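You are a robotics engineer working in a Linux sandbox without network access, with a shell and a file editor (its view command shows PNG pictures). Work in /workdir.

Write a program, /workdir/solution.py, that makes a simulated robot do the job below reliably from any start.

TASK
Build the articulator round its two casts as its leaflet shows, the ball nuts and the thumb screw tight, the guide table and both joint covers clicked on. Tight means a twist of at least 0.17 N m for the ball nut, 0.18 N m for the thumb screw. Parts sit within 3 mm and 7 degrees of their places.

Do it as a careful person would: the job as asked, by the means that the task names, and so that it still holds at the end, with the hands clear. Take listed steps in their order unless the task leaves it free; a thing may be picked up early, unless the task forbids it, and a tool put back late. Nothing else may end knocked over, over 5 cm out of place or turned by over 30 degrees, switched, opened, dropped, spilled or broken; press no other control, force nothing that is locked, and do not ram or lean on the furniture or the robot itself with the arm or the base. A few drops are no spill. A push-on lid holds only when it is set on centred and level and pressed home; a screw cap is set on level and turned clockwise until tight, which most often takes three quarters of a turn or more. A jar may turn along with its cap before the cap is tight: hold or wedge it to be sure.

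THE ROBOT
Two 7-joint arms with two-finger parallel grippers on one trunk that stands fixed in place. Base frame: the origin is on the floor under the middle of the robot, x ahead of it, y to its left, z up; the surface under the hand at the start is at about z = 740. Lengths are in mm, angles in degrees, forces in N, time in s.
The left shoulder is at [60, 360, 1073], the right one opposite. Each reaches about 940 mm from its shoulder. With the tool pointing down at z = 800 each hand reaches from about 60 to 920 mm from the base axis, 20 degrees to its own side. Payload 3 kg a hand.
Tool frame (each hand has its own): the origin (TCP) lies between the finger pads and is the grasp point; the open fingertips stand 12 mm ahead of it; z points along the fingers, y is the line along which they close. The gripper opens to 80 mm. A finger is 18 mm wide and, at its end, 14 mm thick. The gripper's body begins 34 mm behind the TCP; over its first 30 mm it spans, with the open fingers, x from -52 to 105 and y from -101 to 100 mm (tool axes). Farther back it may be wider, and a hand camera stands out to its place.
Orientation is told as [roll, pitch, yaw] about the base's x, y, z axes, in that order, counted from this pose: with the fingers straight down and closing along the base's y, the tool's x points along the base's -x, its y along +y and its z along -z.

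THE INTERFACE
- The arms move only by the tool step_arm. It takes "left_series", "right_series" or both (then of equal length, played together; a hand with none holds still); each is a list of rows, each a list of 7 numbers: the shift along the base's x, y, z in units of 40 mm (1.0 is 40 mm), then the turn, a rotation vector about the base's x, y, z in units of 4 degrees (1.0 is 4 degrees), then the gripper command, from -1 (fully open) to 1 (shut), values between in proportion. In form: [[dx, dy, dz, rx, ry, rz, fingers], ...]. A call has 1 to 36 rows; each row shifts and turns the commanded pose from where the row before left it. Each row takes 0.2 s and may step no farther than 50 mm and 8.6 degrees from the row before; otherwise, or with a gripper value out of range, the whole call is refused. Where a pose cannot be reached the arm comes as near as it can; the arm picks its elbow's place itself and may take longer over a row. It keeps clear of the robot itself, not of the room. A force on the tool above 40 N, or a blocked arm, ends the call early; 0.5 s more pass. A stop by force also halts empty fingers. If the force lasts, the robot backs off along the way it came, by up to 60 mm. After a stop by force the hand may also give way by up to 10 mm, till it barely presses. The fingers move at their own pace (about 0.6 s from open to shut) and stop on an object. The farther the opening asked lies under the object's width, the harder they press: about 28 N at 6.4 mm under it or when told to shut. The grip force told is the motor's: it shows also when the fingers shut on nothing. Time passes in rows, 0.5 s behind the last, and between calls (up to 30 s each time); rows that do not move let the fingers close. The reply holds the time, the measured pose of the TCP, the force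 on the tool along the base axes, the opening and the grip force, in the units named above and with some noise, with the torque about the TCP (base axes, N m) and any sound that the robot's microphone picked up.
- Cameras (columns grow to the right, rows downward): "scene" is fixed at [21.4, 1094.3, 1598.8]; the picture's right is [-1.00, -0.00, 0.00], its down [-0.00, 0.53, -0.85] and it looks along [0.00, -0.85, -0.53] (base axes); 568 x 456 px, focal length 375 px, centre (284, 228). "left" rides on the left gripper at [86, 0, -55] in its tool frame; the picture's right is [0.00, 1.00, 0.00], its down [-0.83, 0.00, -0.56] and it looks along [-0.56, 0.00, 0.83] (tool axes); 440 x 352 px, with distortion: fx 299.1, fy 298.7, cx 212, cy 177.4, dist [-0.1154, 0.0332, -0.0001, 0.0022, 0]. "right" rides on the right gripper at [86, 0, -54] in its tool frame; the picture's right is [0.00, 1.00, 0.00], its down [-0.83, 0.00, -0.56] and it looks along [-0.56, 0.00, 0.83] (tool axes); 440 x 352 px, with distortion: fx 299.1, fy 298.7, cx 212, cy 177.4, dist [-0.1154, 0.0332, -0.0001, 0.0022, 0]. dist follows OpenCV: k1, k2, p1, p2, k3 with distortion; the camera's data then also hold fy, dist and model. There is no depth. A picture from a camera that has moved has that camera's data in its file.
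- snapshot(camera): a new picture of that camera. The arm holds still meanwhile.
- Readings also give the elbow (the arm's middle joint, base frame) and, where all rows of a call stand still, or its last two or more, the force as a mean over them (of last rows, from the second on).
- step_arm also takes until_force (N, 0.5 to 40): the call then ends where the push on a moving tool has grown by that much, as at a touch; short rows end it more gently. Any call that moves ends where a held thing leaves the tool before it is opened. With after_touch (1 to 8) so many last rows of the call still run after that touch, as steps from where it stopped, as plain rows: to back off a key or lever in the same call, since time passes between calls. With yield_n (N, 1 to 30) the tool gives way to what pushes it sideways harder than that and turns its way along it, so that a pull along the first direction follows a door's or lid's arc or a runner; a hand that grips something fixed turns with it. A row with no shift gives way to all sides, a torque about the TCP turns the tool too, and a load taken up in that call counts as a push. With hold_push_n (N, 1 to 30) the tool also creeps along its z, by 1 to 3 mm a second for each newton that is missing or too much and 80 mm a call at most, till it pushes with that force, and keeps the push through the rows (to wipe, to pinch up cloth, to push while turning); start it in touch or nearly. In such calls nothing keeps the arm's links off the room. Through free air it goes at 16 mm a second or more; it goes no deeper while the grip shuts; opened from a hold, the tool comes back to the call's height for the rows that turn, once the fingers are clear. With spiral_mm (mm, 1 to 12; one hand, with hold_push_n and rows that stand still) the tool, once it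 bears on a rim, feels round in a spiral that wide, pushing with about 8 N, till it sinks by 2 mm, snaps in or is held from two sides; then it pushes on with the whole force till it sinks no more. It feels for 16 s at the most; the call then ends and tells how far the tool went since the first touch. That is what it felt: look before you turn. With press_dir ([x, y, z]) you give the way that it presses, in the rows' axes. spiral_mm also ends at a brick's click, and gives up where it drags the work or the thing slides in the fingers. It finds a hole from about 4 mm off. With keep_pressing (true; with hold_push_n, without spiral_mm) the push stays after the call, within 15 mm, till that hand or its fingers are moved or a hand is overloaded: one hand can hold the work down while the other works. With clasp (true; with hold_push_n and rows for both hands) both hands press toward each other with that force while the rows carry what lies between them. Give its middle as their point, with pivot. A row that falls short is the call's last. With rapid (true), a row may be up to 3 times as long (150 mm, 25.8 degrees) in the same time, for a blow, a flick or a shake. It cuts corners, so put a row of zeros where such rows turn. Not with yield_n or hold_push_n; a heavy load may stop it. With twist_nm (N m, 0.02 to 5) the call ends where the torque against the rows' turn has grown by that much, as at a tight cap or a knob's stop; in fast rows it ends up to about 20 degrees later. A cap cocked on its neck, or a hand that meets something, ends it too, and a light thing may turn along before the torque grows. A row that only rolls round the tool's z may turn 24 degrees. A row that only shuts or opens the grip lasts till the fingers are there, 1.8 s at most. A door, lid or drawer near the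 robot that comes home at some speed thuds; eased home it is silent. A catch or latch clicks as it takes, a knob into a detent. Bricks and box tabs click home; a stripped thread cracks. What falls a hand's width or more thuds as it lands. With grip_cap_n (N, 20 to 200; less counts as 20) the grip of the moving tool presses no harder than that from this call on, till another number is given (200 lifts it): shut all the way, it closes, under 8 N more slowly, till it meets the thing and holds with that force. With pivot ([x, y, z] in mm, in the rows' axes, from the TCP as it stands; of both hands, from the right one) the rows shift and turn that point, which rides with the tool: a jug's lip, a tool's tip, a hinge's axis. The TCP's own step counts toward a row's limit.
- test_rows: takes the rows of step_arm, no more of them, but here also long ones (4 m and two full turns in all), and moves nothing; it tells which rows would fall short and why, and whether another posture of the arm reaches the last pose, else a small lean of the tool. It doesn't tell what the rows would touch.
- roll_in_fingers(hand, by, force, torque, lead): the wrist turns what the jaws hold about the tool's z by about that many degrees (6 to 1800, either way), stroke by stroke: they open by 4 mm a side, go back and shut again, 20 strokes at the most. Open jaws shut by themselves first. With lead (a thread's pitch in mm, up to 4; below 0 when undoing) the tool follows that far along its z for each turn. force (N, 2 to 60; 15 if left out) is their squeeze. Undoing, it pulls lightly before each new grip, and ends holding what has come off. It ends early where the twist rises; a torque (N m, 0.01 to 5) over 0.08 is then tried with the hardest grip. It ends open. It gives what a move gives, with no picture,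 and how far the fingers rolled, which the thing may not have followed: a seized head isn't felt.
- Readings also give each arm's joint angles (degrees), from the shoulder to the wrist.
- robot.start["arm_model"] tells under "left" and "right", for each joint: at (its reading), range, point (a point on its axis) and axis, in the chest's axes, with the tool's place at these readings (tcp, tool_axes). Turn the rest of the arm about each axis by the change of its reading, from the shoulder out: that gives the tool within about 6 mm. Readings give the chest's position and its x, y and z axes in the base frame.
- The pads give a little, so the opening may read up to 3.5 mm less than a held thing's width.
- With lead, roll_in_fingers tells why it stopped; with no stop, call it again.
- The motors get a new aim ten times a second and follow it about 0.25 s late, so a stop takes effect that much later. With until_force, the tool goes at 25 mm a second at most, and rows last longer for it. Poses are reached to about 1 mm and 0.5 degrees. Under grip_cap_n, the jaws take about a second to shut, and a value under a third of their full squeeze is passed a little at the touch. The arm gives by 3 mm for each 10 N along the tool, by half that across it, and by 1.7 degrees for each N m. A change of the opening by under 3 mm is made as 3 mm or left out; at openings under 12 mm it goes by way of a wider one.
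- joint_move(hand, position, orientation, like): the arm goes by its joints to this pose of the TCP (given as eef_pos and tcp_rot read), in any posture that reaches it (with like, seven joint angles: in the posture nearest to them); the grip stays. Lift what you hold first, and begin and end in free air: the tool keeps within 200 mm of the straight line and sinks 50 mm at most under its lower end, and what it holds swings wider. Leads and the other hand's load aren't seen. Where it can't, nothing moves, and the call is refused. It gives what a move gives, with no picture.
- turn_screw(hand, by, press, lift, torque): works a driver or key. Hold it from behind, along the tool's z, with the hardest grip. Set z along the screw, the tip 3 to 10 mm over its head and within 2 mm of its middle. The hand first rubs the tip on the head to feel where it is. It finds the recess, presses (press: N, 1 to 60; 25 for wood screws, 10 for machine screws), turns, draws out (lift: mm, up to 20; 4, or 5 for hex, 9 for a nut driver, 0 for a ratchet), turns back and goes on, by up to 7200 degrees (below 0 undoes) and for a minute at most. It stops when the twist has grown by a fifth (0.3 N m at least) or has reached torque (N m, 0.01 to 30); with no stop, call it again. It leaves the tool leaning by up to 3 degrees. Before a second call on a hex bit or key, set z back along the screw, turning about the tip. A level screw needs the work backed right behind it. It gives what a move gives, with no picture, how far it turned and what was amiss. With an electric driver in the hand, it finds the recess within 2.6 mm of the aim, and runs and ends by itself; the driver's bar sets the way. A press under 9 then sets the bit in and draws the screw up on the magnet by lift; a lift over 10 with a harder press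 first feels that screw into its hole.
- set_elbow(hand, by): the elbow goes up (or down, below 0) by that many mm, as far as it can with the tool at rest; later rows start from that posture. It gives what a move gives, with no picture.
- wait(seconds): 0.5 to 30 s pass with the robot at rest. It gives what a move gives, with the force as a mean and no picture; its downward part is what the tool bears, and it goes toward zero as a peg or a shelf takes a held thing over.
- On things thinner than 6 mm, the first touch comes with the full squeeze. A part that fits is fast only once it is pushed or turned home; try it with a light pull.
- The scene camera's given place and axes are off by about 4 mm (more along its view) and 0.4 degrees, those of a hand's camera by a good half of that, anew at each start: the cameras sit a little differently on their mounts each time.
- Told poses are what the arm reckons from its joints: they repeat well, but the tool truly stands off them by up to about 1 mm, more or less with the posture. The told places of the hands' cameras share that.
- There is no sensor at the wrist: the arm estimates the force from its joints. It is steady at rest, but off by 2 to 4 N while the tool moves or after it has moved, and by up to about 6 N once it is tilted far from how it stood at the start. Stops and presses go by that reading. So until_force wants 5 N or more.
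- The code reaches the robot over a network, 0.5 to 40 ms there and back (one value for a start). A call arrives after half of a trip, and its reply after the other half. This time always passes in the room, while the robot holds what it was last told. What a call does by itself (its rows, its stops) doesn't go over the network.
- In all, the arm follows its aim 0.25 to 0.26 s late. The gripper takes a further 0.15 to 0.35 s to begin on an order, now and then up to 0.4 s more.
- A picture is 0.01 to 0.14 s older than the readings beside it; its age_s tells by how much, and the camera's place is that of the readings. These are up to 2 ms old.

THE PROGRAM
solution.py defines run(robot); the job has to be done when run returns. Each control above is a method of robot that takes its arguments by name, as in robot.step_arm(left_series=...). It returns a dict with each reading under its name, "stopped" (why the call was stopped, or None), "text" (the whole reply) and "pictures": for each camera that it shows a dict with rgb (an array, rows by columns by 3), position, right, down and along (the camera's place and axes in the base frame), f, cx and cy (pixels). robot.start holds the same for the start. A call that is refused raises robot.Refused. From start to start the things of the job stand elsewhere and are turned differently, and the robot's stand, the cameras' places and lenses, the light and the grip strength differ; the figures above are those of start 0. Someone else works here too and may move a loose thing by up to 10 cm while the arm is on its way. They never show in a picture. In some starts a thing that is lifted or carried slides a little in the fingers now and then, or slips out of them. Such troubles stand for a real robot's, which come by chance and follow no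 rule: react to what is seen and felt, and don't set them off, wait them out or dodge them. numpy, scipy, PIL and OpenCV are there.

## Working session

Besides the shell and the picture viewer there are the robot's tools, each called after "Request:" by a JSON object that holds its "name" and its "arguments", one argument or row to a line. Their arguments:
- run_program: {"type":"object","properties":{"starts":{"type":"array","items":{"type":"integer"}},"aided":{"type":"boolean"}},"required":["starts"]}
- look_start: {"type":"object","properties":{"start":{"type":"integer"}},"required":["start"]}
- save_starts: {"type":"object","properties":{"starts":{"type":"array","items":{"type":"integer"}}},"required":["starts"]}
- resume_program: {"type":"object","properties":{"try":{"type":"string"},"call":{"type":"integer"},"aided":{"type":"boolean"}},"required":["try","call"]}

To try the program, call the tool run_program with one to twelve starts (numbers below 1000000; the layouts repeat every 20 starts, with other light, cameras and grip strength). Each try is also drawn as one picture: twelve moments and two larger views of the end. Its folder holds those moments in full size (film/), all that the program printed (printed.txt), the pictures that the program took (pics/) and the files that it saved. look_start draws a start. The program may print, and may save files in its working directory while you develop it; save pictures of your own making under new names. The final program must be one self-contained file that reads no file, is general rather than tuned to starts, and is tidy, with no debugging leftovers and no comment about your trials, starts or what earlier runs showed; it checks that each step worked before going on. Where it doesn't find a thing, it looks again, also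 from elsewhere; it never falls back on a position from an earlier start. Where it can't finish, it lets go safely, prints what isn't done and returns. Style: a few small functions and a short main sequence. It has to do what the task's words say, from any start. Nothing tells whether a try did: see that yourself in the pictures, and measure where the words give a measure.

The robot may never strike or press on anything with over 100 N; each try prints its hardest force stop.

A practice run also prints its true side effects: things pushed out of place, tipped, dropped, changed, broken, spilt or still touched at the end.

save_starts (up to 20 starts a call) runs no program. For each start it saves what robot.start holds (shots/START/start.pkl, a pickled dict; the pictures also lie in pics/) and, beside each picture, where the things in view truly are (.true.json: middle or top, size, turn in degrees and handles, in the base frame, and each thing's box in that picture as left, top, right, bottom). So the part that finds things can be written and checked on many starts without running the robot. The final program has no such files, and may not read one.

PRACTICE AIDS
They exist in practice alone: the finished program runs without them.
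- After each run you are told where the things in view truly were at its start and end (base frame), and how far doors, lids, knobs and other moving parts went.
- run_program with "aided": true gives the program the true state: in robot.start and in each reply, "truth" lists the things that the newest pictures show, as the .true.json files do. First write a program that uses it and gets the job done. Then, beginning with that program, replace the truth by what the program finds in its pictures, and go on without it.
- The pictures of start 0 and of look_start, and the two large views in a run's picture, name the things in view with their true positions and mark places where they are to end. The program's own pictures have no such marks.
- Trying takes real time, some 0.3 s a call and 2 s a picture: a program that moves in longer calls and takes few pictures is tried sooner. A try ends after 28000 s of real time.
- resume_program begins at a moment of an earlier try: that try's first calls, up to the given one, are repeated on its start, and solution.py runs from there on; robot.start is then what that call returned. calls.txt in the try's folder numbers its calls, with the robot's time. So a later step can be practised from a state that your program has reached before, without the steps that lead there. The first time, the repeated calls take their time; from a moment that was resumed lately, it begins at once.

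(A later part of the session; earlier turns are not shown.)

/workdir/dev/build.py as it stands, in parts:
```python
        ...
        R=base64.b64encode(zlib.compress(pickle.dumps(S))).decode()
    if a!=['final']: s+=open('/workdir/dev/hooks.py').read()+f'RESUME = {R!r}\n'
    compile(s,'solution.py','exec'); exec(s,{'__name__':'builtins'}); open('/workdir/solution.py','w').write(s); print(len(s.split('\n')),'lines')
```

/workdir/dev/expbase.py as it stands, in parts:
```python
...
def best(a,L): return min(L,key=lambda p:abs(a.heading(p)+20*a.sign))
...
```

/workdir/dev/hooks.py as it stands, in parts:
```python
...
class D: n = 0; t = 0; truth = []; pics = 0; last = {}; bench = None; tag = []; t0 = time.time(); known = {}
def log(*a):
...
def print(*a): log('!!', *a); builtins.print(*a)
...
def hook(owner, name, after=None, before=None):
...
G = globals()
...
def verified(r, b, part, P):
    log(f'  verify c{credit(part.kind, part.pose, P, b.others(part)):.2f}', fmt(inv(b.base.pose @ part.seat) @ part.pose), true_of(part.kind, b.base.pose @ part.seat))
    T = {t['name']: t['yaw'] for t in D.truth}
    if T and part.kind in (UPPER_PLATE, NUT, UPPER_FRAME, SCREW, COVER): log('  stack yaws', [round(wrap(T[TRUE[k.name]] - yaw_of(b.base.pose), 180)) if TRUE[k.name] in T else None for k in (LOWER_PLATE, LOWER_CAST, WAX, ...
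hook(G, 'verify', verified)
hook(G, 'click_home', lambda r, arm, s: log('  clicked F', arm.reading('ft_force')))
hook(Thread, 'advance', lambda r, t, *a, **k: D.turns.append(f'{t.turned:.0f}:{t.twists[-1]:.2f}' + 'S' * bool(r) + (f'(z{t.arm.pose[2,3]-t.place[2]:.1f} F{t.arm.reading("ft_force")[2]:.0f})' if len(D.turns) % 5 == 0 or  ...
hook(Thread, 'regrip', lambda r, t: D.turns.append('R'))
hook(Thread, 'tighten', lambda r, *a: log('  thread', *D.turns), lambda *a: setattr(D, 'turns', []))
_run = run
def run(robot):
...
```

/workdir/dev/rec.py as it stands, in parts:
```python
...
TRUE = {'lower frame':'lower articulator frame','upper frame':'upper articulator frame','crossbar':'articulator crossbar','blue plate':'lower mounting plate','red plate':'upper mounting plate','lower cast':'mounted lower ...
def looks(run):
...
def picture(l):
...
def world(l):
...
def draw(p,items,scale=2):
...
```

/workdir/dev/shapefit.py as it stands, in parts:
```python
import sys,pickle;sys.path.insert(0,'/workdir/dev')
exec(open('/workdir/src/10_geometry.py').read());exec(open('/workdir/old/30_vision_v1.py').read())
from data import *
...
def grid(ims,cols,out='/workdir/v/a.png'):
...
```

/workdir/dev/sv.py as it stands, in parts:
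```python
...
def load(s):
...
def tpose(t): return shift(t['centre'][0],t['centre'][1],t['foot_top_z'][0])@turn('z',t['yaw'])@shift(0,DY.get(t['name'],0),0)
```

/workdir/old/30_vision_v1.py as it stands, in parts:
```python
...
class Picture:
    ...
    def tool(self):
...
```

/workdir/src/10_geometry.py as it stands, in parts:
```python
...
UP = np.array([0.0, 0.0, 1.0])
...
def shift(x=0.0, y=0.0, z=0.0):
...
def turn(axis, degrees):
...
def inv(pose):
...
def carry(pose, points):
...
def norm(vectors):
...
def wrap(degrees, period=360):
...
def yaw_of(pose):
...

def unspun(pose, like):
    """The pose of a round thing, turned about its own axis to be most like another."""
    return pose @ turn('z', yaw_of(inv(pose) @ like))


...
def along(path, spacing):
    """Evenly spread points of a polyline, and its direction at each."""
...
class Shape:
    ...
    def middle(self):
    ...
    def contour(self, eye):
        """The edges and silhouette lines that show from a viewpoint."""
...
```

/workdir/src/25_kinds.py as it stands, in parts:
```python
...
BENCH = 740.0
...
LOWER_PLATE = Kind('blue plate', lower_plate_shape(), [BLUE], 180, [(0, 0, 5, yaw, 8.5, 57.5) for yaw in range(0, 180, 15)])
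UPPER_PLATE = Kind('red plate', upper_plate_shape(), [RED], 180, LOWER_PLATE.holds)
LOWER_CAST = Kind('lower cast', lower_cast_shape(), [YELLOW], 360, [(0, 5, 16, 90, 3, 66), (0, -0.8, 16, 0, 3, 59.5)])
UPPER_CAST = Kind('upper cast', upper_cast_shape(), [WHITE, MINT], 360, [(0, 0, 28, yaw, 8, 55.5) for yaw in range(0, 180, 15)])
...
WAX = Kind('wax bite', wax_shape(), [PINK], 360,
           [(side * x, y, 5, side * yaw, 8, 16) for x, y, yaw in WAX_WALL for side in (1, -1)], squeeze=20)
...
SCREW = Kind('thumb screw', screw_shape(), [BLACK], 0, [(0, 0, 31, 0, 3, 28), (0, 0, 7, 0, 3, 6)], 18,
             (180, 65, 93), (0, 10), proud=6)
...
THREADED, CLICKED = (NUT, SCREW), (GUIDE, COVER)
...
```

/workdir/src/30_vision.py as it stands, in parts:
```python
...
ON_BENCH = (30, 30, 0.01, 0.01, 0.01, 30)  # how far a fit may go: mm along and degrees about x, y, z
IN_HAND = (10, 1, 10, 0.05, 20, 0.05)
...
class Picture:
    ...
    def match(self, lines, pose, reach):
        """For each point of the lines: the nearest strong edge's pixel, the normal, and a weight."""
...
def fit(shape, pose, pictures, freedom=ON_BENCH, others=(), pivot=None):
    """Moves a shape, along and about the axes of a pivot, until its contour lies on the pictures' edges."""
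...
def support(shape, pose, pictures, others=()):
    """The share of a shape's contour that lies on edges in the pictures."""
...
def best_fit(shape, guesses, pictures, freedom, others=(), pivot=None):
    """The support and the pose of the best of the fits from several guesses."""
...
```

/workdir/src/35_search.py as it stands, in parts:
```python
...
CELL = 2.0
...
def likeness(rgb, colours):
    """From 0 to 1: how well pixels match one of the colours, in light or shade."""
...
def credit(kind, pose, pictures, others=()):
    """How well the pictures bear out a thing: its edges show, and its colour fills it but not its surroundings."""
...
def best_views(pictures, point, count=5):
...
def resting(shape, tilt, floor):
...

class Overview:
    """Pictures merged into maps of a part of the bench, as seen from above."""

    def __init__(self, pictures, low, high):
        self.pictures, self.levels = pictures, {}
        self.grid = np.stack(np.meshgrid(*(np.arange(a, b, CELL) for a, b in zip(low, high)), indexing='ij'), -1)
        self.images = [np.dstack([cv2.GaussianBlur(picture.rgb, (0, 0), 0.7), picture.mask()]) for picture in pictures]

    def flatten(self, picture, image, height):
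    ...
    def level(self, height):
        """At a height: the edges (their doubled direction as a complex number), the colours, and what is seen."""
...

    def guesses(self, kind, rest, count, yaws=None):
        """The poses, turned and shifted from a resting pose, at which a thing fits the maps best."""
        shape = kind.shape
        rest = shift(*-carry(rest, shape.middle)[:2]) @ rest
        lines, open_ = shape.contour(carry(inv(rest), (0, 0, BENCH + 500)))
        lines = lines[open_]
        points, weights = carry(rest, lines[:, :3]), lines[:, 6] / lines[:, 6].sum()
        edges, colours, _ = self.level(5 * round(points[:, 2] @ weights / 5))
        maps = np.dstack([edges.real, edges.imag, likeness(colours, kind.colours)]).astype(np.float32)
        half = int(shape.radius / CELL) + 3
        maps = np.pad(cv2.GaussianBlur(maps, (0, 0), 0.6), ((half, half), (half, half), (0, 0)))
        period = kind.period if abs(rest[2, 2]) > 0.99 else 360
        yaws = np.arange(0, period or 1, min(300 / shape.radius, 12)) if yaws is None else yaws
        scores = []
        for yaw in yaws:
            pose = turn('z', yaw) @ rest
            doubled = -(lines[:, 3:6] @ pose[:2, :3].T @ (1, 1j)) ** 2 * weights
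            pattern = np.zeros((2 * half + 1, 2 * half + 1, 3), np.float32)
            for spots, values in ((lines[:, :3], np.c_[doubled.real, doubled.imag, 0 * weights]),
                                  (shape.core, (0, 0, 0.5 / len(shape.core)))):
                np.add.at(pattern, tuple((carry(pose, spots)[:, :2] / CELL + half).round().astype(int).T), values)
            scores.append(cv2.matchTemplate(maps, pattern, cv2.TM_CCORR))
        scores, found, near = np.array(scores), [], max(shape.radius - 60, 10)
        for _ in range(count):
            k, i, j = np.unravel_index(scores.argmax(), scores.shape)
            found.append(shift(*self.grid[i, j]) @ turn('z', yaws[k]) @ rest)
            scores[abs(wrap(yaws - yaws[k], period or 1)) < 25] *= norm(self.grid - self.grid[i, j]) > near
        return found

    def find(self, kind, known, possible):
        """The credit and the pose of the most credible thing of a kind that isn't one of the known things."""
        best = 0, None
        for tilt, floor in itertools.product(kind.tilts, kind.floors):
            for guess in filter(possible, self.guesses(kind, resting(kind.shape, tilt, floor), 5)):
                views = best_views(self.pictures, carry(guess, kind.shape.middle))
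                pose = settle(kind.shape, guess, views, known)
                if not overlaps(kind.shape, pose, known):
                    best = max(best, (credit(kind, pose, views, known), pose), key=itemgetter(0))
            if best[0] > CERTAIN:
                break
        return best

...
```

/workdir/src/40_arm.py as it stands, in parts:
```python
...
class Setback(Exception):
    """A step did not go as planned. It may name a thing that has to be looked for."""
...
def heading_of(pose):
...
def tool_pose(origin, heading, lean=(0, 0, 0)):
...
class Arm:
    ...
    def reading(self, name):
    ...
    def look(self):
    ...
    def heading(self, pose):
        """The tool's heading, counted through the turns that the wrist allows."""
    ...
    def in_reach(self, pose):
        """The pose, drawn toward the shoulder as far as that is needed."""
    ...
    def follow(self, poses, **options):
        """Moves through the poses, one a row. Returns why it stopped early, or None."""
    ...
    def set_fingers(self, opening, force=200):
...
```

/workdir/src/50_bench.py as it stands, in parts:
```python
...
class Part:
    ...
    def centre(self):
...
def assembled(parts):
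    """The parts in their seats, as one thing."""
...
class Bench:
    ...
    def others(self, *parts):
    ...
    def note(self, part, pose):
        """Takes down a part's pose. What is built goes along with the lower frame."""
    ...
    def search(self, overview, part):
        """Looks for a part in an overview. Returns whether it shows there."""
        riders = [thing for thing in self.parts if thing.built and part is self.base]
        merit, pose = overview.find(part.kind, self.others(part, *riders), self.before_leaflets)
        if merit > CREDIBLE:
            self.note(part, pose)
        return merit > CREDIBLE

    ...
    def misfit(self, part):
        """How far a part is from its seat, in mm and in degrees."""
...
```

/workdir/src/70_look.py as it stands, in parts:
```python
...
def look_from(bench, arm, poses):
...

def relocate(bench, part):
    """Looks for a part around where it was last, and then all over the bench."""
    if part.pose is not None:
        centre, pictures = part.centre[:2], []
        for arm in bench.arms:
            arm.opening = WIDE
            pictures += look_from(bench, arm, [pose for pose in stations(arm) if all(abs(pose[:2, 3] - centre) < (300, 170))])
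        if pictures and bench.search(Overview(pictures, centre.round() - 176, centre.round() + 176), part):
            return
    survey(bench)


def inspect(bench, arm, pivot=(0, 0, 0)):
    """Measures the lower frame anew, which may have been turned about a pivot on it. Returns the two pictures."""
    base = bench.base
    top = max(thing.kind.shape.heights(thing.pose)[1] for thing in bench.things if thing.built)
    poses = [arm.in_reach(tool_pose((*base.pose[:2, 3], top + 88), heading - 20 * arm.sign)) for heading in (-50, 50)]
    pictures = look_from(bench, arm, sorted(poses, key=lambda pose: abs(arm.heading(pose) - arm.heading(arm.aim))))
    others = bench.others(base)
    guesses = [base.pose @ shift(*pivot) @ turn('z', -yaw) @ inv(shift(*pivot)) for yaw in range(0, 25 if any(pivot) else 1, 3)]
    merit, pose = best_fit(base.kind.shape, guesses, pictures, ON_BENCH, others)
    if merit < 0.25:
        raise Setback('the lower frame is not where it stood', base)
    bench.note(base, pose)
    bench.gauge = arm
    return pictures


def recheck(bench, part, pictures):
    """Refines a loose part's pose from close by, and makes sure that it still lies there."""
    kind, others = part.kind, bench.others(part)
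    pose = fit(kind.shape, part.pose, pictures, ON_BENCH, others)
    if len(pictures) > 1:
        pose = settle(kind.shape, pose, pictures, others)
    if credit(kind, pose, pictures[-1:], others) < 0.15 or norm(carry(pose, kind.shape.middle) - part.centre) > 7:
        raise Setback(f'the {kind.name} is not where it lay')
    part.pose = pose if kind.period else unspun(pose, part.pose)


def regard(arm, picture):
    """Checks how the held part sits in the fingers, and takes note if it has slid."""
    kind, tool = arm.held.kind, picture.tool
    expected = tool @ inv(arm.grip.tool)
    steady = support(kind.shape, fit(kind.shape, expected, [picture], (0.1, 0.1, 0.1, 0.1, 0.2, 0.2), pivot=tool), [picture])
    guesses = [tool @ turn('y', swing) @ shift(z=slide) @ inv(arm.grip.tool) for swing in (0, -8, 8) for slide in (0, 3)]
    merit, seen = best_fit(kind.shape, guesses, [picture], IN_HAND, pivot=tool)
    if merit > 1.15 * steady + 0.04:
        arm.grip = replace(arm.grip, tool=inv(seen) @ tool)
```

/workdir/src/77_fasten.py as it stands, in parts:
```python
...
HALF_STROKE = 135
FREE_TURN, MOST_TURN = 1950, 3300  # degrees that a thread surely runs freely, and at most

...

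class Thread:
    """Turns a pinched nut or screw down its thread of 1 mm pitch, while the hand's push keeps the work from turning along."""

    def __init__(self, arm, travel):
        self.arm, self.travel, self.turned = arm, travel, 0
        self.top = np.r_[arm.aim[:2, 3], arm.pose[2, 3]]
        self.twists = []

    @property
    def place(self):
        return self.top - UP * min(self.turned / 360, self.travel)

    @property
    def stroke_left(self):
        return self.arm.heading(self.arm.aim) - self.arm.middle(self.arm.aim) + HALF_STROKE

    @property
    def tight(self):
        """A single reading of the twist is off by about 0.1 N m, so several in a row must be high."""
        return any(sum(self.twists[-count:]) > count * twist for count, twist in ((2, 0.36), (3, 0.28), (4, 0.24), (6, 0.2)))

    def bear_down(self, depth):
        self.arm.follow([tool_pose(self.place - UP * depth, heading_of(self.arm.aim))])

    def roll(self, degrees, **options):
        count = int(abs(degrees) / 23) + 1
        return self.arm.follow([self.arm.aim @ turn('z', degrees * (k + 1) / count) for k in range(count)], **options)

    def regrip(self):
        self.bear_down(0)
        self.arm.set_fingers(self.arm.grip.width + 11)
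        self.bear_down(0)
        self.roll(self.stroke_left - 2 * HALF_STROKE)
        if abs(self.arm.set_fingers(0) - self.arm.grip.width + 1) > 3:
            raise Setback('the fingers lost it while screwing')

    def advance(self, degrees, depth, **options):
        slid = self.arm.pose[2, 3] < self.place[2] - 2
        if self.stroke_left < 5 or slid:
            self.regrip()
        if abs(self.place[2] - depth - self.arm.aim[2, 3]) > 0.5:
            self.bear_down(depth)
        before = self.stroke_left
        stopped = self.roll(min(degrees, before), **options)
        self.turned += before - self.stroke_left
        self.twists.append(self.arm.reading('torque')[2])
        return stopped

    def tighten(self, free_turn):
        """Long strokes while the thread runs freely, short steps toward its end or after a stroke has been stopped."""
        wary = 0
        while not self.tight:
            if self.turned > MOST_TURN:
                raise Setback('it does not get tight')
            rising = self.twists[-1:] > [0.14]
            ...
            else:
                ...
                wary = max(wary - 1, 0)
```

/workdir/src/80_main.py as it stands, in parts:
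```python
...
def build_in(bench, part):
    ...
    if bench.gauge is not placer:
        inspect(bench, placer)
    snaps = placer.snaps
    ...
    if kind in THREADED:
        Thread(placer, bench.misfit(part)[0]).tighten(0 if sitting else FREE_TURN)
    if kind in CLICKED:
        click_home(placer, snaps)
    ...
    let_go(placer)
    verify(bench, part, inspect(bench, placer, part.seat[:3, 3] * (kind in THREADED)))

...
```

```bash
cd /workdir && grep -n -A14 "==== crossbar" runs/030_start4/log.txt | cut -c1-200; grep "frame " runs/030_start4/log.txt | cut -c1-130 | sed -n 9,14p; grep -n "  down\|frame " runs/030_start6/log.txt | cut -c1-130 | tail -12
```

```text
99:[191 347s p72] ==== crossbar real 349
100-[191 347s p72]   pick right lean 0 at [24.   0.  13.5] room 5.6 34
101-[193 354s p73]   recheck1 c0.70 [661.6 125.4 738.1] yaw 92.0 tilt 2.0 TRUE d[0.6 0.6 2. ] yaw 0 tilt 0
102-[195 358s p74]   recheck2 c0.66 [661.6 125.4 738.1] yaw 92.0 tilt 2.0 TRUE d[0.6 0.6 2. ] yaw -0 tilt 0
103-[198 360s p75]   picked w 21.8 33.3 off [-0.2  0.1 -1.3] yaw 0.1 tilt 0.3
104-[200 363s p76]   regard 0.61 was 0.56 d [ 0.3  0.1 -0.4] [0.  0.1 0. ]  w 21.8 TRUE d[0.3 0.5 1.4] yaw -0 tilt 2
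105-[204 386s p76]    # the right tool went since the first touch: [-2.2, -0.6, -0.5]
106-[205 388s p76]   down [-2.9 -0.5 -2.5] F [ 4.  -2.4  1.3]
107-[212 397s p78]   frame right 0.33 [587.9 -53.1 740. ] yaw -92.7 tilt 0.0 TRUE d[ 0.4 -2.3 -0. ] yaw 2 tilt 0
108-[212 397s p78]   verify c0.59 [-0.4 -0.9 -0. ] yaw 1.3 tilt 0.0 TRUE d[ 0.2 -0.1  0.1] yaw 2 tilt 0
109-[212 397s p78] ==== ball nut real 467
110-[212 397s p78]   pick right lean 0 at [-0.  0. 15.] room 10.0 45
111-[214 403s p79]   recheck1 c0.52 [436.7 -89.1 740. ] yaw -1.9 tilt 0.0 TRUE d[0.3 0.1 0.3] yaw 0 tilt 0
112-[216 406s p80]   recheck2 c0.54 [436.5 -89.1 740. ] yaw -1.9 tilt 0.0 TRUE d[0.5 0.1 0.3] yaw 0 tilt 0
113-[218 408s p81]   picked w 24.2 33.3 off [-0.2  0.   0.8] yaw 0.0 tilt 0.0
[123 237s p48]   frame right 0.61 [588.5 -52.9 740. ] yaw -93.8 tilt 0.0 TRUE d[ 0.9  0.4 -0. ] yaw -0 tilt 0
[140 263s p54]   frame right 0.57 [588.3 -53.2 740. ] yaw -93.9 tilt 0.0 TRUE d[ 1.   0.7 -0. ] yaw -0 tilt 0
[157 290s p60]   frame right 0.62 [588.5 -52.6 740. ] yaw -93.8 tilt 0.0 TRUE d[ 0.8  0.1 -0. ] yaw -0 tilt 0
[174 318s p66]   frame right 0.57 [588.6 -52.5 740. ] yaw -93.8 tilt 0.0 TRUE d[ 0.8  0.1 -0. ] yaw -0 tilt 0
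[191 347s p72]   frame right 0.53 [588.7 -52.3 740. ] yaw -93.7 tilt 0.0 TRUE d[ 0.6 -0.2 -0. ] yaw -0 tilt 0
[212 397s p78]   frame right 0.33 [587.9 -53.1 740. ] yaw -92.7 tilt 0.0 TRUE d[ 0.4 -2.3 -0. ] yaw 2 tilt 0
154:[1198 1477s p156]   frame right 0.09 [ 580.1 -102.8  740. ] yaw -91.9 tilt 0.0 TRUE d[-9.7 93.6  0. ] yaw -66 tilt 0
155:[1198 1477s p156] !! Ball nut: the lower frame is not where it stood.
158:[1214 1514s p162]   find lower frame 0.07 [475.1 -49.7 740. ] yaw 174.7 tilt 0.0
159:[1251 1573s p180]   find lower frame 0.19 [673.9 364.7 740. ] yaw 90.3 tilt 0.0
160:[1251 1573s p180]   find upper frame 0.57 [531.2  92.5 740. ] yaw 92.8 tilt 0.0
168:[1255 1602s p182]   frame right 0.09 [ 580.1 -102.8  740. ] yaw -91.9 tilt 0.0 TRUE d[-9.7 93.6  0. ] yaw -66 tilt 0
169:[1255 1602s p182] !! Ball nut: the lower frame is not where it stood.
172:[1271 1639s p188]   find lower frame 0.06 [475.  -49.7 740. ] yaw 174.4 tilt 0.0
173:[1308 1698s p206]   find lower frame 0.18 [674.  364.6 740. ] yaw 90.5 tilt 0.0
174:[1308 1698s p206]   find upper frame 0.55 [530.9  92.4 740. ] yaw 92.7 tilt 0.0
182:[1312 1728s p208]   frame right 0.10 [ 580.1 -102.8  740. ] yaw -91.9 tilt 0.0 TRUE d[-9.7 93.6  0. ] yaw -66 tilt 0
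183:[1312 1728s p208] !! Ball nut: the lower frame is not where it stood.
```

```bash
cd /workdir && python3 - <<'E'
p='/workdir/src/35_search.py'; s=open(p).read()
a=s.index('    def guesses(self'); b=s.index('    def find(self')
s=s[:a]+'''    def scores(self, kind, lines, poses):
        """For each pose, a map of how well level lines of a thing and its colour match there."""
        shape, weights = kind.shape, lines[:, 6] / lines[:, 6].sum()
        edges, colours, _ = self.level(5 * round(carry(poses[0], lines[:, :3])[:, 2] @ weights / 5))
        maps = np.dstack([edges.real, edges.imag, likeness(colours, kind.colours)]).astype(np.float32)
        half = int(shape.radius / CELL) + 3
        maps = np.pad(cv2.GaussianBlur(maps, (0, 0), 0.6), ((half, half), (half, half), (0, 0)))
        scores = []
        for pose in poses:
            doubled = -(lines[:, 3:6] @ pose[:2, :3].T @ (1, 1j)) ** 2 * weights
            pattern = np.zeros((2 * half + 1, 2 * half + 1, 3), np.float32)
            for spots, values in ((lines[:, :3], np.c_[doubled.real, doubled.imag, 0 * weights]),
                                  (shape.core, (0, 0, 0.5 / len(shape.core)))):
                np.add.at(pattern, tuple((carry(pose, spots)[:, :2] / CELL + half).round().astype(int).T), values)
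            scores.append(cv2.matchTemplate(maps, pattern, cv2.TM_CCORR))
        return np.array(scores)

    def guesses(self, kind, rest, count):
        """The poses, turned and shifted from a resting pose, at which a thing fits the maps best."""
        shape = kind.shape
        rest = shift(*-carry(rest, shape.middle)[:2]) @ rest
        lines, open_ = shape.contour(carry(inv(rest), (0, 0, BENCH + 500)))
        period = kind.period if abs(rest[2, 2]) > 0.99 else 360
        yaws = np.arange(0, period or 1, min(300 / shape.radius, 12))
        poses = [turn('z', yaw) @ rest for yaw in yaws]
        scores = sum(self.scores(kind, layer, poses) * layer[:, 6].sum() for layer in layers(lines[open_], rest))
        found, near = [], max(shape.radius - 60, 10)
        for _ in range(count):
            k, i, j = np.unravel_index(scores.argmax(), scores.shape)
            found.append(shift(*self.grid[i, j]) @ poses[k])
            scores[abs(wrap(yaws - yaws[k], period or 1)) < 25] *= norm(self.grid - self.grid[i, j]) > near
        return found

'''+s[b:]
s=s.replace('''class Overview:''','''def layers(lines, pose):
    """The lines of a thing, or of a tall one the few groups of them that lie at about the same height."""
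    heights = carry(pose, lines[:, :3])[:, 2] - BENCH
    if heights.std() < 20:
        return [lines]
    groups = [lines[heights // 10 == band] for band in np.unique(heights // 10)]
    return sorted(groups, key=lambda group: group[:, 6].sum())[-3:]


class Overview:''')
open(p,'w').write(s)
E
cat > dev/t_asm.py <<'E'
exec(open('/workdir/dev/rec.py').read())
for run in sys.argv[1:]:
    L=looks(run); G=[]
    for l in L:
        if any(t in l['tag'] for t in ('inspect','relocate','survey')):
            if G and G[-1][-1]['i']==l['i']-1 and G[-1][-1]['tag']==l['tag'] and not('inspect' in l['tag'] and len(G[-1])==2): G[-1].append(l)
            else: G.append([l])
    for g in G[:22]:
        c=g[-1]; b=world(c)
        if b.base.pose is None: continue
        P=[picture(l) for l in g]; K=assembled(b.built); t0=time.time()
        T=[t for l in g for t in l['truth'] if t['name']==TRUE['lower frame']]
        if not T: continue
        ce=np.round(T[0]['centre'][:2]); O=Overview(P,ce-176,ce+176) if len(P)<18 else Overview(P,(200,-768),(1000,768))
        Q=O.guesses(K,resting(K.shape,0,0),3); t1=time.time(); out=[]
        for q in Q:
            V=best_views(P,carry(q,K.shape.middle)); p=fit(K.shape,q,V); out.append(f'{credit(K,p,V):.2f}/{support(K.shape,p,V):.2f} {norm(p[:2,3]-tpose(T[0])[:2,3]):.0f}')
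        print(c['i'],c['tag'][:7],len(P),len(b.built),out,f'{t1-t0:.1f} {time.time()-t1:.1f}s')
E
OMP_NUM_THREADS=1 python3 dev/t_asm.py 030_start16 030_start4
```

```text
19 persist 2 1 ['0.63/0.68 0', '0.15/0.16 15', '0.17/0.20 161'] 2.9 0.1s
27 persist 6 1 ['0.68/0.73 1', '0.19/0.21 15', '0.17/0.19 72'] 2.9 0.1s
29 persist 2 1 ['0.66/0.71 0', '0.17/0.18 15', '0.15/0.16 41'] 3.0 0.2s
35 persist 2 2 ['0.66/0.72 0', '0.38/0.42 0', '0.22/0.25 0'] 3.1 0.2s
41 persist 2 3 ['0.64/0.68 0', '0.32/0.36 1', '0.22/0.25 0'] 2.9 0.2s
47 persist 2 4 ['0.59/0.65 0', '0.16/0.17 73', '0.13/0.16 95'] 3.1 0.3s
53 persist 2 5 ['0.54/0.62 0', '0.07/0.07 108', '0.09/0.10 134'] 3.0 0.4s
59 persist 2 6 ['0.52/0.56 0', '0.29/0.33 1', '0.18/0.21 1'] 3.0 0.7s
65 persist 2 7 ['0.55/0.61 1', '0.33/0.38 1', '0.28/0.33 1'] 2.9 0.8s
71 persist 2 8 ['0.55/0.60 1', '0.32/0.37 1', '0.26/0.31 1'] 2.7 0.8s
77 persist 2 9 ['0.56/0.62 1', '0.30/0.34 1', '0.26/0.30 1'] 3.1 1.0s
83 persist 2 10 ['0.55/0.61 1', '0.30/0.34 1', '0.25/0.29 1'] 3.1 1.1s
89 persist 2 11 ['0.58/0.65 1', '0.30/0.35 1', '0.24/0.29 1'] 3.2 1.1s
95 persist 2 12 ['0.57/0.63 1', '0.29/0.34 1', '0.27/0.32 1'] 3.1 1.2s
101 persist 2 13 ['0.51/0.59 1', '0.11/0.12 43', '0.05/0.06 82'] 3.1 1.3s
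107 persist 2 14 ['0.48/0.57 1', '0.07/0.07 99', '0.03/0.04 87'] 3.3 1.1s
113 persist 6 13 ['0.44/0.56 1', '0.09/0.11 96', '0.09/0.10 118'] 3.4 2.0s
131 relocat 18 13 ['0.43/0.55 0', '0.03/0.03 238', '0.02/0.03 211'] 18.2 2.6s
133 persist 2 13 ['0.48/0.59 0', '0.10/0.10 96', '0.11/0.14 105'] 3.2 1.2s
142 persist 2 14 ['0.47/0.58 1', '0.11/0.12 110', '0.04/0.05 125'] 3.6 1.1s
151 persist 2 15 ['0.47/0.60 1', '0.10/0.10 107', '0.09/0.10 79'] 3.5 1.2s
19 persist 2 1 ['0.61/0.63 1', '0.17/0.18 15', '0.15/0.16 57'] 2.7 0.1s
25 persist 2 2 ['0.63/0.67 0', '0.35/0.38 0', '0.23/0.27 0'] 2.7 0.2s
27 persist 2 2 ['0.60/0.64 1', '0.34/0.37 1', '0.23/0.27 1'] 2.9 0.2s
33 persist 2 3 ['0.53/0.56 0', '0.22/0.24 0', '0.26/0.29 0'] 2.8 0.3s
39 persist 2 4 ['0.52/0.57 0', '0.16/0.16 89', '0.18/0.19 63'] 2.9 0.3s
45 persist 2 5 ['0.43/0.49 1', '0.11/0.12 82', '0.11/0.12 112'] 3.0 0.4s
47 persist 2 5 ['0.43/0.50 2', '0.07/0.08 93', '0.12/0.12 76'] 3.0 0.5s
53 persist 2 6 ['0.50/0.55 2', '0.25/0.29 2', '0.27/0.30 2'] 3.0 0.8s
59 persist 2 7 ['0.57/0.63 1', '0.35/0.39 1', '0.30/0.35 1'] 3.1 0.8s
65 persist 2 8 ['0.56/0.62 1', '0.32/0.36 1', '0.28/0.33 1'] 3.0 0.9s
71 persist 2 9 ['0.52/0.57 1', '0.28/0.31 1', '0.24/0.28 1'] 3.2 1.0s
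77 persist 2 10 ['0.45/0.51 1', '0.29/0.32 1', '0.27/0.31 1'] 3.2 1.1s
83 persist 2 11 ['0.52/0.61 1', '0.27/0.32 1', '0.26/0.31 1'] 3.4 1.2s
89 persist 6 11 ['0.38/0.49 1', '0.13/0.15 115', '0.06/0.06 128'] 3.6 1.6s
107 relocat 18 11 ['0.39/0.49 1', '0.06/0.06 172', '0.05/0.06 181'] 19.7 2.1s
109 persist 2 11 ['0.11/0.13 185', '0.11/0.12 171', '0.11/0.13 184'] 3.4 0.6s
203 relocat 90 11 ['0.45/0.51 1', '0.12/0.14 168', '0.10/0.11 262'] 23.9 2.9s
```

```bash
cd /workdir && cat > dev/t_reg.py <<'E'
exec(open('/workdir/dev/rec.py').read())
L=looks(sys.argv[1]); ims=[]
for i in map(int,sys.argv[2:]):
    l=L[i]; b=world(l); p=picture(l); a=[a for a in l['state']['arms'] if a['side']==l['side']][0]
    k=b.things[a['held']].kind; pose=p.tool@inv(a['grip']['tool'])
    ims.append(draw(p,[(k.shape,pose,(0,255,0))])[:560,130:730])
cv2.imwrite('v/a.png',np.vstack([np.hstack((ims+[0*ims[0]]*2)[k:k+3]) for k in range(0,len(ims),3)]))
E
python3 dev/t_reg.py 030_start16 69 105 140 149 87 155
```

```text
(no output)
```

View /workdir/v/a.png

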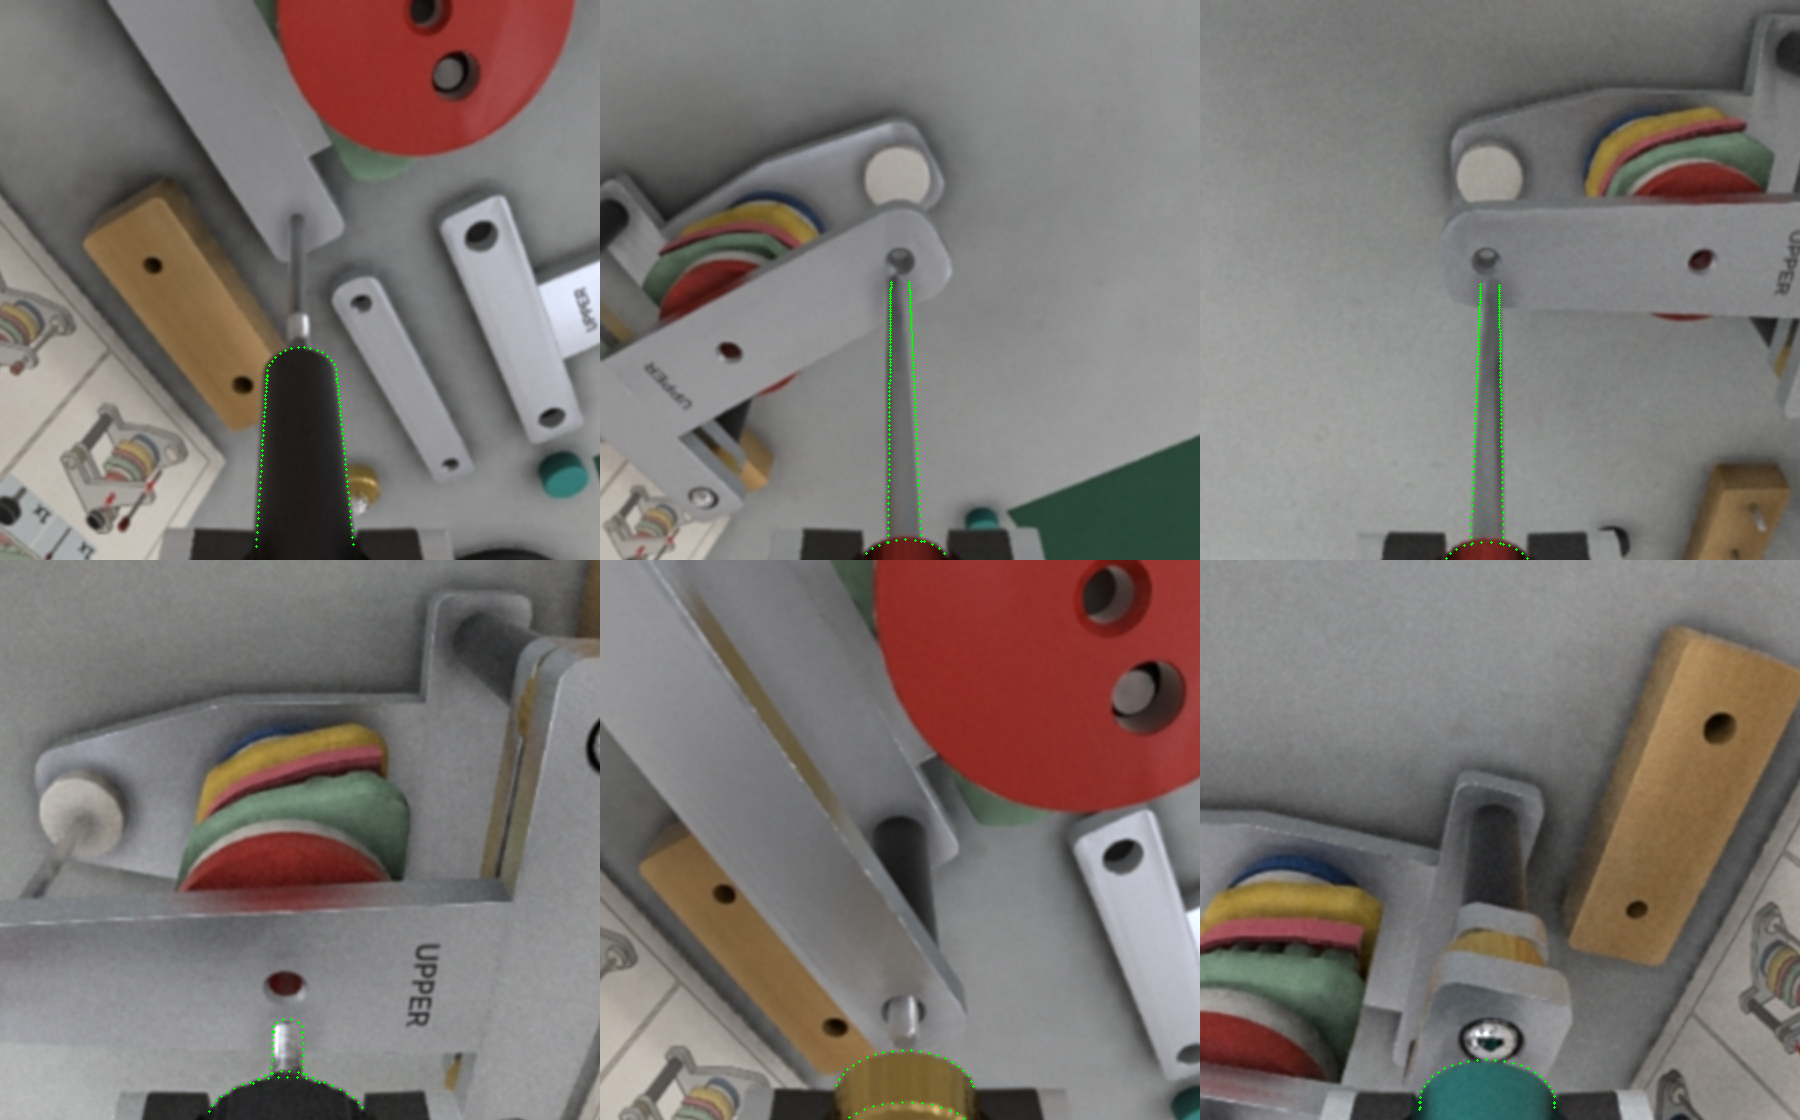

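```bash
cd /workdir; grep -l "wait" dev/exp*.py; python3 - <<'E'
import pickle,glob
n=0
for f in sorted(glob.glob('/workdir/runs/0[12]*/log.pkl')):
    try: L=pickle.load(open(f,'rb'))
    except Exception as e: continue
    for l in L:
        t=str(l.get('text','')) if isinstance(l,dict) else ''
        if 'mean' in t and n<2: print(f,t); n+=1
E
grep -h -i "mean" runs/0*/printed.txt | head -5 | cut -c1-400
```

```text
dev/exp2.py
dev/exp3.py
```

```bash
cd /workdir && grep -n "====" runs/030_start16/log.txt | tail -5; sed -n '617,624p' runs/030_start16/calls.txt | cut -c1-150; grep -n "====\|  down" runs/030_start4/log.txt | tail -3;  sed -n '220,226p' runs/030_start4/calls.txt | cut -c1-150
cat > solution.py <<'E'
import numpy as np
def run(robot):
    for k in range(10):
        r=robot.step_arm(right_series=[[0,0,0,0,0,-2.5,1]])
        a=[r['right_torque'][2]]
        for j in range(3): a.append(robot.snapshot(camera='right').get('right_torque',[0,0,9])[2]) if k<2 else None
        b=[]
        for j in range(3):
            r=robot.wait(seconds=2); b.append(r['right_torque'][2])
        if k==0: print(r['text'])
        c=[]
        for j in range(3):
            r=robot.step_arm(right_series=[[0,0,0,0,0,0,1]]*6); c.append(r['right_torque'][2])
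        print(a,b,c)
E
```

```text
136:[474 697s p96] ==== upper frame real 1128
146:[491 723s p102] ==== incisal pin real 1153
176:[595 928s p143] ==== thumb screw real 1347
189:[718 1105s p152] ==== joint cover real 1818
201:[739 1137s p158] ==== joint cover real 1864
617 980.8 s snapshot
618 982.4 s step_arm
619 985.8 s step_arm
620 986.5 s step_arm
621 988.3 s step_arm
622 989.1 s step_arm
623 990.2 s step_arm
624 991.0 s step_arm
115:[223 417s p82]   down [-0.5  0.4 -0. ] F [-2.6  0.8  0.4]
133:[386 645s p108] ==== ball nut real 916
140:[401 701s p114]   down [ 0.3  0.1 -4.8] F [-0.8 -0.1 -0.4]
220 411.3 s snapshot
221 412.9 s step_arm
222 414.9 s step_arm
223 416.8 s step_arm
224 417.6 s step_arm
225 420.5 s step_arm
226 421.2 s step_arm
```

Request:
{"name": "resume_program", "arguments": {
  "try": "030_start4",
  "call": 224,
  "aided": true
}}

```text
start 4: the program ran to its end; ended at 553 s after 76 calls; force stops 0; side effects: ar nut1 is still touched; picture: runs/031_start4/film.png
truly, at the start (base frame, mm): lower articulator frame middle [581.0, -52.0, 791.0], turned -94.0 degrees; articulator pillar middle [680.0, -227.0, 799.0], turned -94.0 degrees; articulator pillar middle [677.0, -277.0, 799.0], turned -94.0 degrees; articulator crossbar middle [661.0, 125.0, 745.0], turned -87.0 degrees; lower mounting plate middle [727.0, -106.0, 747.0], turned -133.0 degrees; mounted lower cast middle [585.0, -194.0, 757.0], turned -74.0 degrees; wax bite record middle [430.0, 10.0, 744.0], turned 138.0 degrees; mounted upper cast middle [571.0, -293.0, 759.0], turned -97.0 degrees; upper mounting plate middle [481.0, -297.0, 745.0], turned -141.0 degrees; upper articulator frame middle [541.0, 161.0, 745.0], turned -90.0 degrees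; incisal pin middle [673.0, -325.0, 804.0], turned -94.0 degrees; ball nut middle [281.0, 144.0, 752.0], turned 43.0 degrees; ball nut middle [437.0, -89.0, 752.0], turned -42.0 degrees; incisal guide table middle [692.0, 188.0, 749.0], turned -126.0 degrees; thumb screw middle [768.0, 130.0, 758.0], turned -33.0 degrees; joint cover middle [403.0, 123.0, 747.0], turned 119.0 degrees
truly, at the end (base frame, mm): lower articulator frame middle [582.0, -53.0, 791.0], turned -92.0 degrees; articulator pillar middle [652.0, -2.0, 790.0], turned -73.0 degrees; articulator pillar middle [647.0, -111.0, 790.0], turned -42.0 degrees; articulator crossbar middle [649.0, -56.0, 828.0], turned -93.0 degrees; lower mounting plate middle [590.0, -54.0, 764.0], turned -93.0 degrees; mounted lower cast middle [590.0, -54.0, 783.0], turned -94.0 degrees; wax bite record middle [589.0, -53.0, 801.0], turned -95.0 degrees; mounted upper cast middle [589.0, -54.0, 821.0], turned -92.0 degrees; upper mounting plate middle [591.0, -54.0, 840.0], turned -92.0 degrees; upper articulator frame middle [541.0, 161.0, 745.0], turned -90.0 degrees; ball nut middle [281.0, 144.0, 752.0], turned 43.0 degrees; ball nut middle [652.0, -1.0, 851.0], turned -157.0 degrees; incisal guide table middle [518.0, -51.0, 758.0], turned -114.0 degrees; thumb screw middle [768.0, 130.0, 758.0], turned -33.0 degrees; joint cover middle [403.0, 123.0, 747.0], turned 119.0 degrees; joint cover middle [477.0, -161.0, 747.0], turned 93.0 degrees
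time: 426.0
left_eef_pos: [328.7, 640.4, 1009.7]
left_tcp_rot: [-0.1, 0.1, -0.1]
left_ft_force: [-1.3, -0.6, 0.5]
left_mean force: [-1.23, -0.63, 0.51]
left_torque: [0.03, -0.04, 0.03]
left_grip_width: 23.3
left_gripper_force: 0.1
left_joint angles: [-152.0, 63.4, 113.3, 147.3, -56.6, 79.4, -2.4]
left_elbow: [-141.0, 552.9, 1244.0]
right_eef_pos: [650.7, -0.1, 852.8]
right_tcp_rot: [-0.1, -0.1, 62.4]
right_ft_force: [-5.9, 0.0, 9.0]
right_mean force: [-5.96, -0.13, 9.19]
right_torque: [0.17, 0.04, -0.11]
right_grip_width: 24.2
right_gripper_force: 32.8
right_joint angles: [14.7, 42.1, 19.8, 92.5, -17.8, 48.4, -20.9]
right_elbow: [314.1, -264.9, 1255.0]
chest position: [-0.4, -0.2, 1072.8]
chest axes: [[1.0, 0.0, 0.0003], [0.0, 1.0, 0.0], [-0.0003, 0.0, 1.0]]
[-0.11, 9, 9, 9] [-0.11, -0.11, -0.11] [-0.11, -0.11, -0.11]
[-0.1, 9, 9, 9] [-0.12, -0.12, -0.12] [-0.12, -0.12, -0.12]
[-0.09] [-0.1, -0.11, -0.11] [-0.12, -0.12, -0.12]
[-0.1] [-0.11, -0.11, -0.12] [-0.12, -0.11, -0.12]
[-0.11] [-0.12, -0.13, -0.12] [-0.13, -0.13, -0.13]
[0.06] [0.05, 0.04, 0.03] [0.04, 0.04, 0.03]
[-0.08] [-0.06, -0.06, -0.06] [-0.06, -0.05, -0.05]
[-0.14] [-0.13, -0.13, -0.13] [-0.14, -0.13, -0.13]
[0.08] [0.06, 0.06, 0.06] [0.06, 0.06, 0.06]
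[0.02] [0.02, 0.02, 0.02] [0.02, 0.02, 0.02]
```

```bash
cd /workdir && python3 - <<'E'
def sub(f,a,b):
    p='/workdir/'+f; s=open(p).read(); assert s.count(a)==1,(f,a,s.count(a)); open(p,'w').write(s.replace(a,b))
def between(f,a,b,new):
    p='/workdir/'+f; s=open(p).read(); i=s.index(a); j=s.index(b,i) if b else len(s); open(p,'w').write(s[:i]+new+s[j:])
open('/workdir/dev/ed.py','w').write('''def sub(f,a,b):
    p='/workdir/'+f; s=open(p).read(); assert s.count(a)==1,(f,a,s.count(a)); open(p,'w').write(s.replace(a,b))
def between(f,a,b,new):
    p='/workdir/'+f; s=open(p).read(); i=s.index(a); j=s.index(b,i) if b else len(s); open(p,'w').write(s[:i]+new+s[j:])
def add(f,new): open('/workdir/'+f,'a').write(new)
''')
open('/workdir/src/30_vision.py','a').write('''

def swing(shape, pose, axis, picture, others):
    """By how many degrees a shape stands turned about an upright axis from a pose; 0 unless that shows clearly."""
    lines, yaws = picture.contour(shape, pose, others), np.arange(-20, 20.1, 0.5)
    if len(lines) < 10:
        return 0
    merits = [picture.match(lines, spun(pose, axis, yaw), 1)[2].sum() for yaw in yaws]
    merits = ndimage.gaussian_filter1d(merits, 1.5)
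    return yaws[merits.argmax()] * (merits.max() > 1.3 * np.median(merits))
''')
sub('src/10_geometry.py','def unspun(','''def spun(pose, axis, degrees):
    """The pose turned about the upright through a point."""
    return shift(*axis) @ turn('z', degrees) @ inv(shift(*axis)) @ pose


def unspun(''')
between('src/77_fasten.py','class Thread:',None,'''class Thread:
    """Turns a pinched nut or screw down its thread of 1 mm pitch. The hand bears down on it to hold the work on the bench."""

    def __init__(self, bench, arm, part):
        self.bench, self.arm, self.part = bench, arm, part
        self.top, self.travel = np.r_[arm.aim[:2, 3], arm.pose[2, 3]], bench.misfit(part)[0]
        self.turned, self.twists, self.swings = 0, [], []

    @property
    def place(self):
        return self.top - UP * min(self.turned / 360, self.travel)

    @property
    def stroke_left(self):
        return self.arm.heading(self.arm.aim) - self.arm.middle(self.arm.aim) + HALF_STROKE

    def twist_exceeds(self, twist, counts):
        """Single readings are noisy and offset, so means of the last few are weighed against those of the free run."""
        offset, noise = np.clip(np.median(self.twists[:14]), -0.05, 0.1), np.clip(np.std(self.twists[:14]), 0.05, 0.1)
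        return any(np.mean(self.twists[-count:]) - offset > twist + 2 * noise / np.sqrt(count)
                   for count in counts if count <= len(self.twists))

    @property
    def tight(self):
        """Under the hand's push it takes well over the twist that is wanted to turn the whole articulator along."""
        dragging = len(self.swings) > 1 and max(self.swings[-2:]) <= -1.5 and sum(self.swings[-2:]) <= -5
        return dragging or bool(self.twists) and self.twist_exceeds(TIGHT, range(2, 13))

    def bear_down(self, depth):
        self.arm.follow([tool_pose(self.place - UP * depth, heading_of(self.arm.aim))])

    def roll(self, degrees, **options):
        count = int(abs(degrees) / 23) + 1
        return self.arm.follow([self.arm.aim @ turn('z', degrees * (k + 1) / count) for k in range(count)], **options)

    def regrip(self):
        self.bear_down(0)
        self.arm.set_fingers(self.arm.grip.width + 11)
        self.bear_down(-0.6)
        self.roll(self.stroke_left - 2 * HALF_STROKE)
        if abs(self.arm.set_fingers(0) - self.arm.grip.width + 1) > 3:
            raise Setback('the fingers lost it while screwing')

    def watch(self):
        """Takes note of how far the articulator has turned since the last look."""
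        bench, picture = self.bench, self.arm.look()
        yaw = swing(assembled(bench.built).shape, bench.base.pose, self.top, picture, bench.others(*bench.built))
        bench.note(bench.base, spun(bench.base.pose, self.top, yaw))
        self.swings.append(yaw)

    def advance(self, degrees, depth, **options):
        slid = self.arm.pose[2, 3] < self.place[2] - 2
        if self.stroke_left < 5 or slid:
            self.regrip()
        if abs(self.place[2] - depth - self.arm.aim[2, 3]) > 0.5:
            self.bear_down(depth)
        before = self.stroke_left
        stopped = self.roll(min(degrees, before), **options)
        self.turned += before - self.stroke_left
        self.twists.append(self.arm.reading('torque')[2])
        self.watch()
        return stopped

    def run_down(self):
        """Long strokes over the free part of the thread, and a few short ones after any sign of binding."""
        wary = 0
        while self.turned < FREE_TURN - 10 and not self.tight:
            if wary:
                self.advance(10, 8)
                wary -= 1
            elif self.advance(FREE_TURN - self.turned, 5, twist_nm=0.35) or self.swings[-1] < -3:
                wary = 3

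    def tighten(self):
        while not self.tight:
            if self.turned > MOST_TURN:
                raise Setback('it does not get tight')
            binding = self.twists and (self.twist_exceeds(0, [1]) or self.swings[-1] <= -1.5)
            self.advance(6 if binding else 12, 8)
''')
sub('src/77_fasten.py','FREE_TURN, MOST_TURN = 1950, 3300','TIGHT = 0.2  # N m\nFREE_TURN, MOST_TURN = 2070, 3300')
sub('src/80_main.py','''        Thread(placer, bench.misfit(part)[0]).tighten(0 if sitting else FREE_TURN)
''','''        thread = Thread(bench, placer, part)
        if not sitting:
            thread.run_down()
        if kind is SCREW:
            for _ in range(4):
                thread.advance(-5, 0)
        thread.tighten()
''')
sub('src/80_main.py','inspect(bench, placer, part.seat[:3, 3] * (kind in THREADED))','inspect(bench, placer)')
between('src/70_look.py','def inspect(','def recheck(','''def inspect(bench, arm):
    """Measures the lower frame anew. Returns the two pictures taken for that."""
    base = bench.base
    top = max(thing.kind.shape.heights(thing.pose)[1] for thing in bench.built)
    poses = [arm.in_reach(tool_pose((*base.pose[:2, 3], top + 88), heading - 20 * arm.sign)) for heading in (-50, 50)]
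    pictures = look_from(bench, arm, sorted(poses, key=lambda pose: abs(arm.heading(pose) - arm.heading(arm.aim))))
    merit, pose = best_fit(base.kind.shape, [base.pose], pictures, ON_BENCH, bench.others(base))
    if merit < 0.47 and bench.search(around(base, pictures), base):
        merit, pose = best_fit(base.kind.shape, [base.pose, pose], pictures, ON_BENCH, bench.others(base))
    if merit < 0.32:
        raise Setback('the lower frame is not where it stood', base)
    bench.note(base, pose)
    bench.gauge = arm
    return pictures


''')
sub('src/70_look.py','Overview(pictures, centre.round() - 176, centre.round() + 176)','around(part, pictures)')
sub('src/70_look.py','def relocate(','''def around(part, pictures):
    return Overview(pictures, part.centre[:2].round() - 176, part.centre[:2].round() + 176)


def relocate(''')
between('src/70_look.py','def regard(',None,'''def regard(arm, picture):
    """Checks how the held part sits in the fingers, and takes note if it has slid. A round one stays in the pads' grooves."""
    kind, tool = arm.held.kind, picture.tool
    expected = tool @ inv(arm.grip.tool)
    steady = best_fit(kind.shape, [expected], [picture], (0.1, 0.1, 0.1, 0.1, 0.2, 0.2), pivot=tool)[0]
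    if kind.period:
        guesses = [tool @ turn('y', tip) @ shift(z=slide) @ inv(arm.grip.tool) for tip in (0, -8, 8) for slide in (0, 3)]
        merit, seen = best_fit(kind.shape, guesses, [picture], IN_HAND, pivot=tool)
    else:
        guesses = [expected @ shift(z=slide) for slide in (0, -3, -6, 3)]
        merit, seen = best_fit(kind.shape, guesses, [picture], IN_GROOVE, pivot=expected)
    if merit > 1.15 * steady + 0.04:
        arm.grip = replace(arm.grip, tool=inv(seen) @ tool)
''')
sub('src/30_vision.py','FREE = ','IN_GROOVE = (0.1, 0.1, 10, 0.01, 0.01, 0.01)\nFREE = ')
between('src/50_bench.py','        riders = [','        if merit >','''        things = self.built if part is self.base else (part,)
        kind = assembled(things) if len(things) > 1 else part.kind
        merit, pose = overview.find(kind, self.others(*things), self.before_leaflets)
''')
between('dev/hooks.py',"hook(Thread, 'advance'","_run = run",'''def stack_yaws():
    T = {t['name']: t['yaw'] for t in D.truth}; f = T.get(TRUE['lower frame'], yaw_of(D.bench.base.pose))
    return [f] + [round(wrap(T[TRUE[k.name]] - f, 180)) if TRUE[k.name] in T else None for k in (LOWER_PLATE, LOWER_CAST, WAX, UPPER_CAST, UPPER_PLATE)]
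def advanced(r, t, *a, **k):
    y = stack_yaws()
    log(f'    t {t.turned:.0f} {t.twists[-1]:.2f}' + 'S' * bool(r), f'sw {t.swings[-1]} z{t.arm.pose[2,3]-t.place[2]:.1f} F{t.arm.reading("ft_force")[2]:.0f} est {yaw_of(t.bench.base.pose):.1f}', y if t.part.kind is SCREW else y[0], 'TIGHT' * bool(t.tight))
hook(Thread, 'advance', advanced); hook(Thread, 'regrip', lambda r, t: log('    t R'))
''')
sub('dev/hooks.py',"""log('  stack yaws', [round(wrap(T[TRUE[k.name]] - yaw_of(b.base.pose), 180)) if TRUE[k.name] in T else None for k in (LOWER_PLATE, LOWER_CAST, WAX, UPPER_CAST, UPPER_PLATE)])""","log('  stack yaws', stack_yaws())")
E
python3 dev/build.py 030_start16 595 14
```

```text
1718 lines
```

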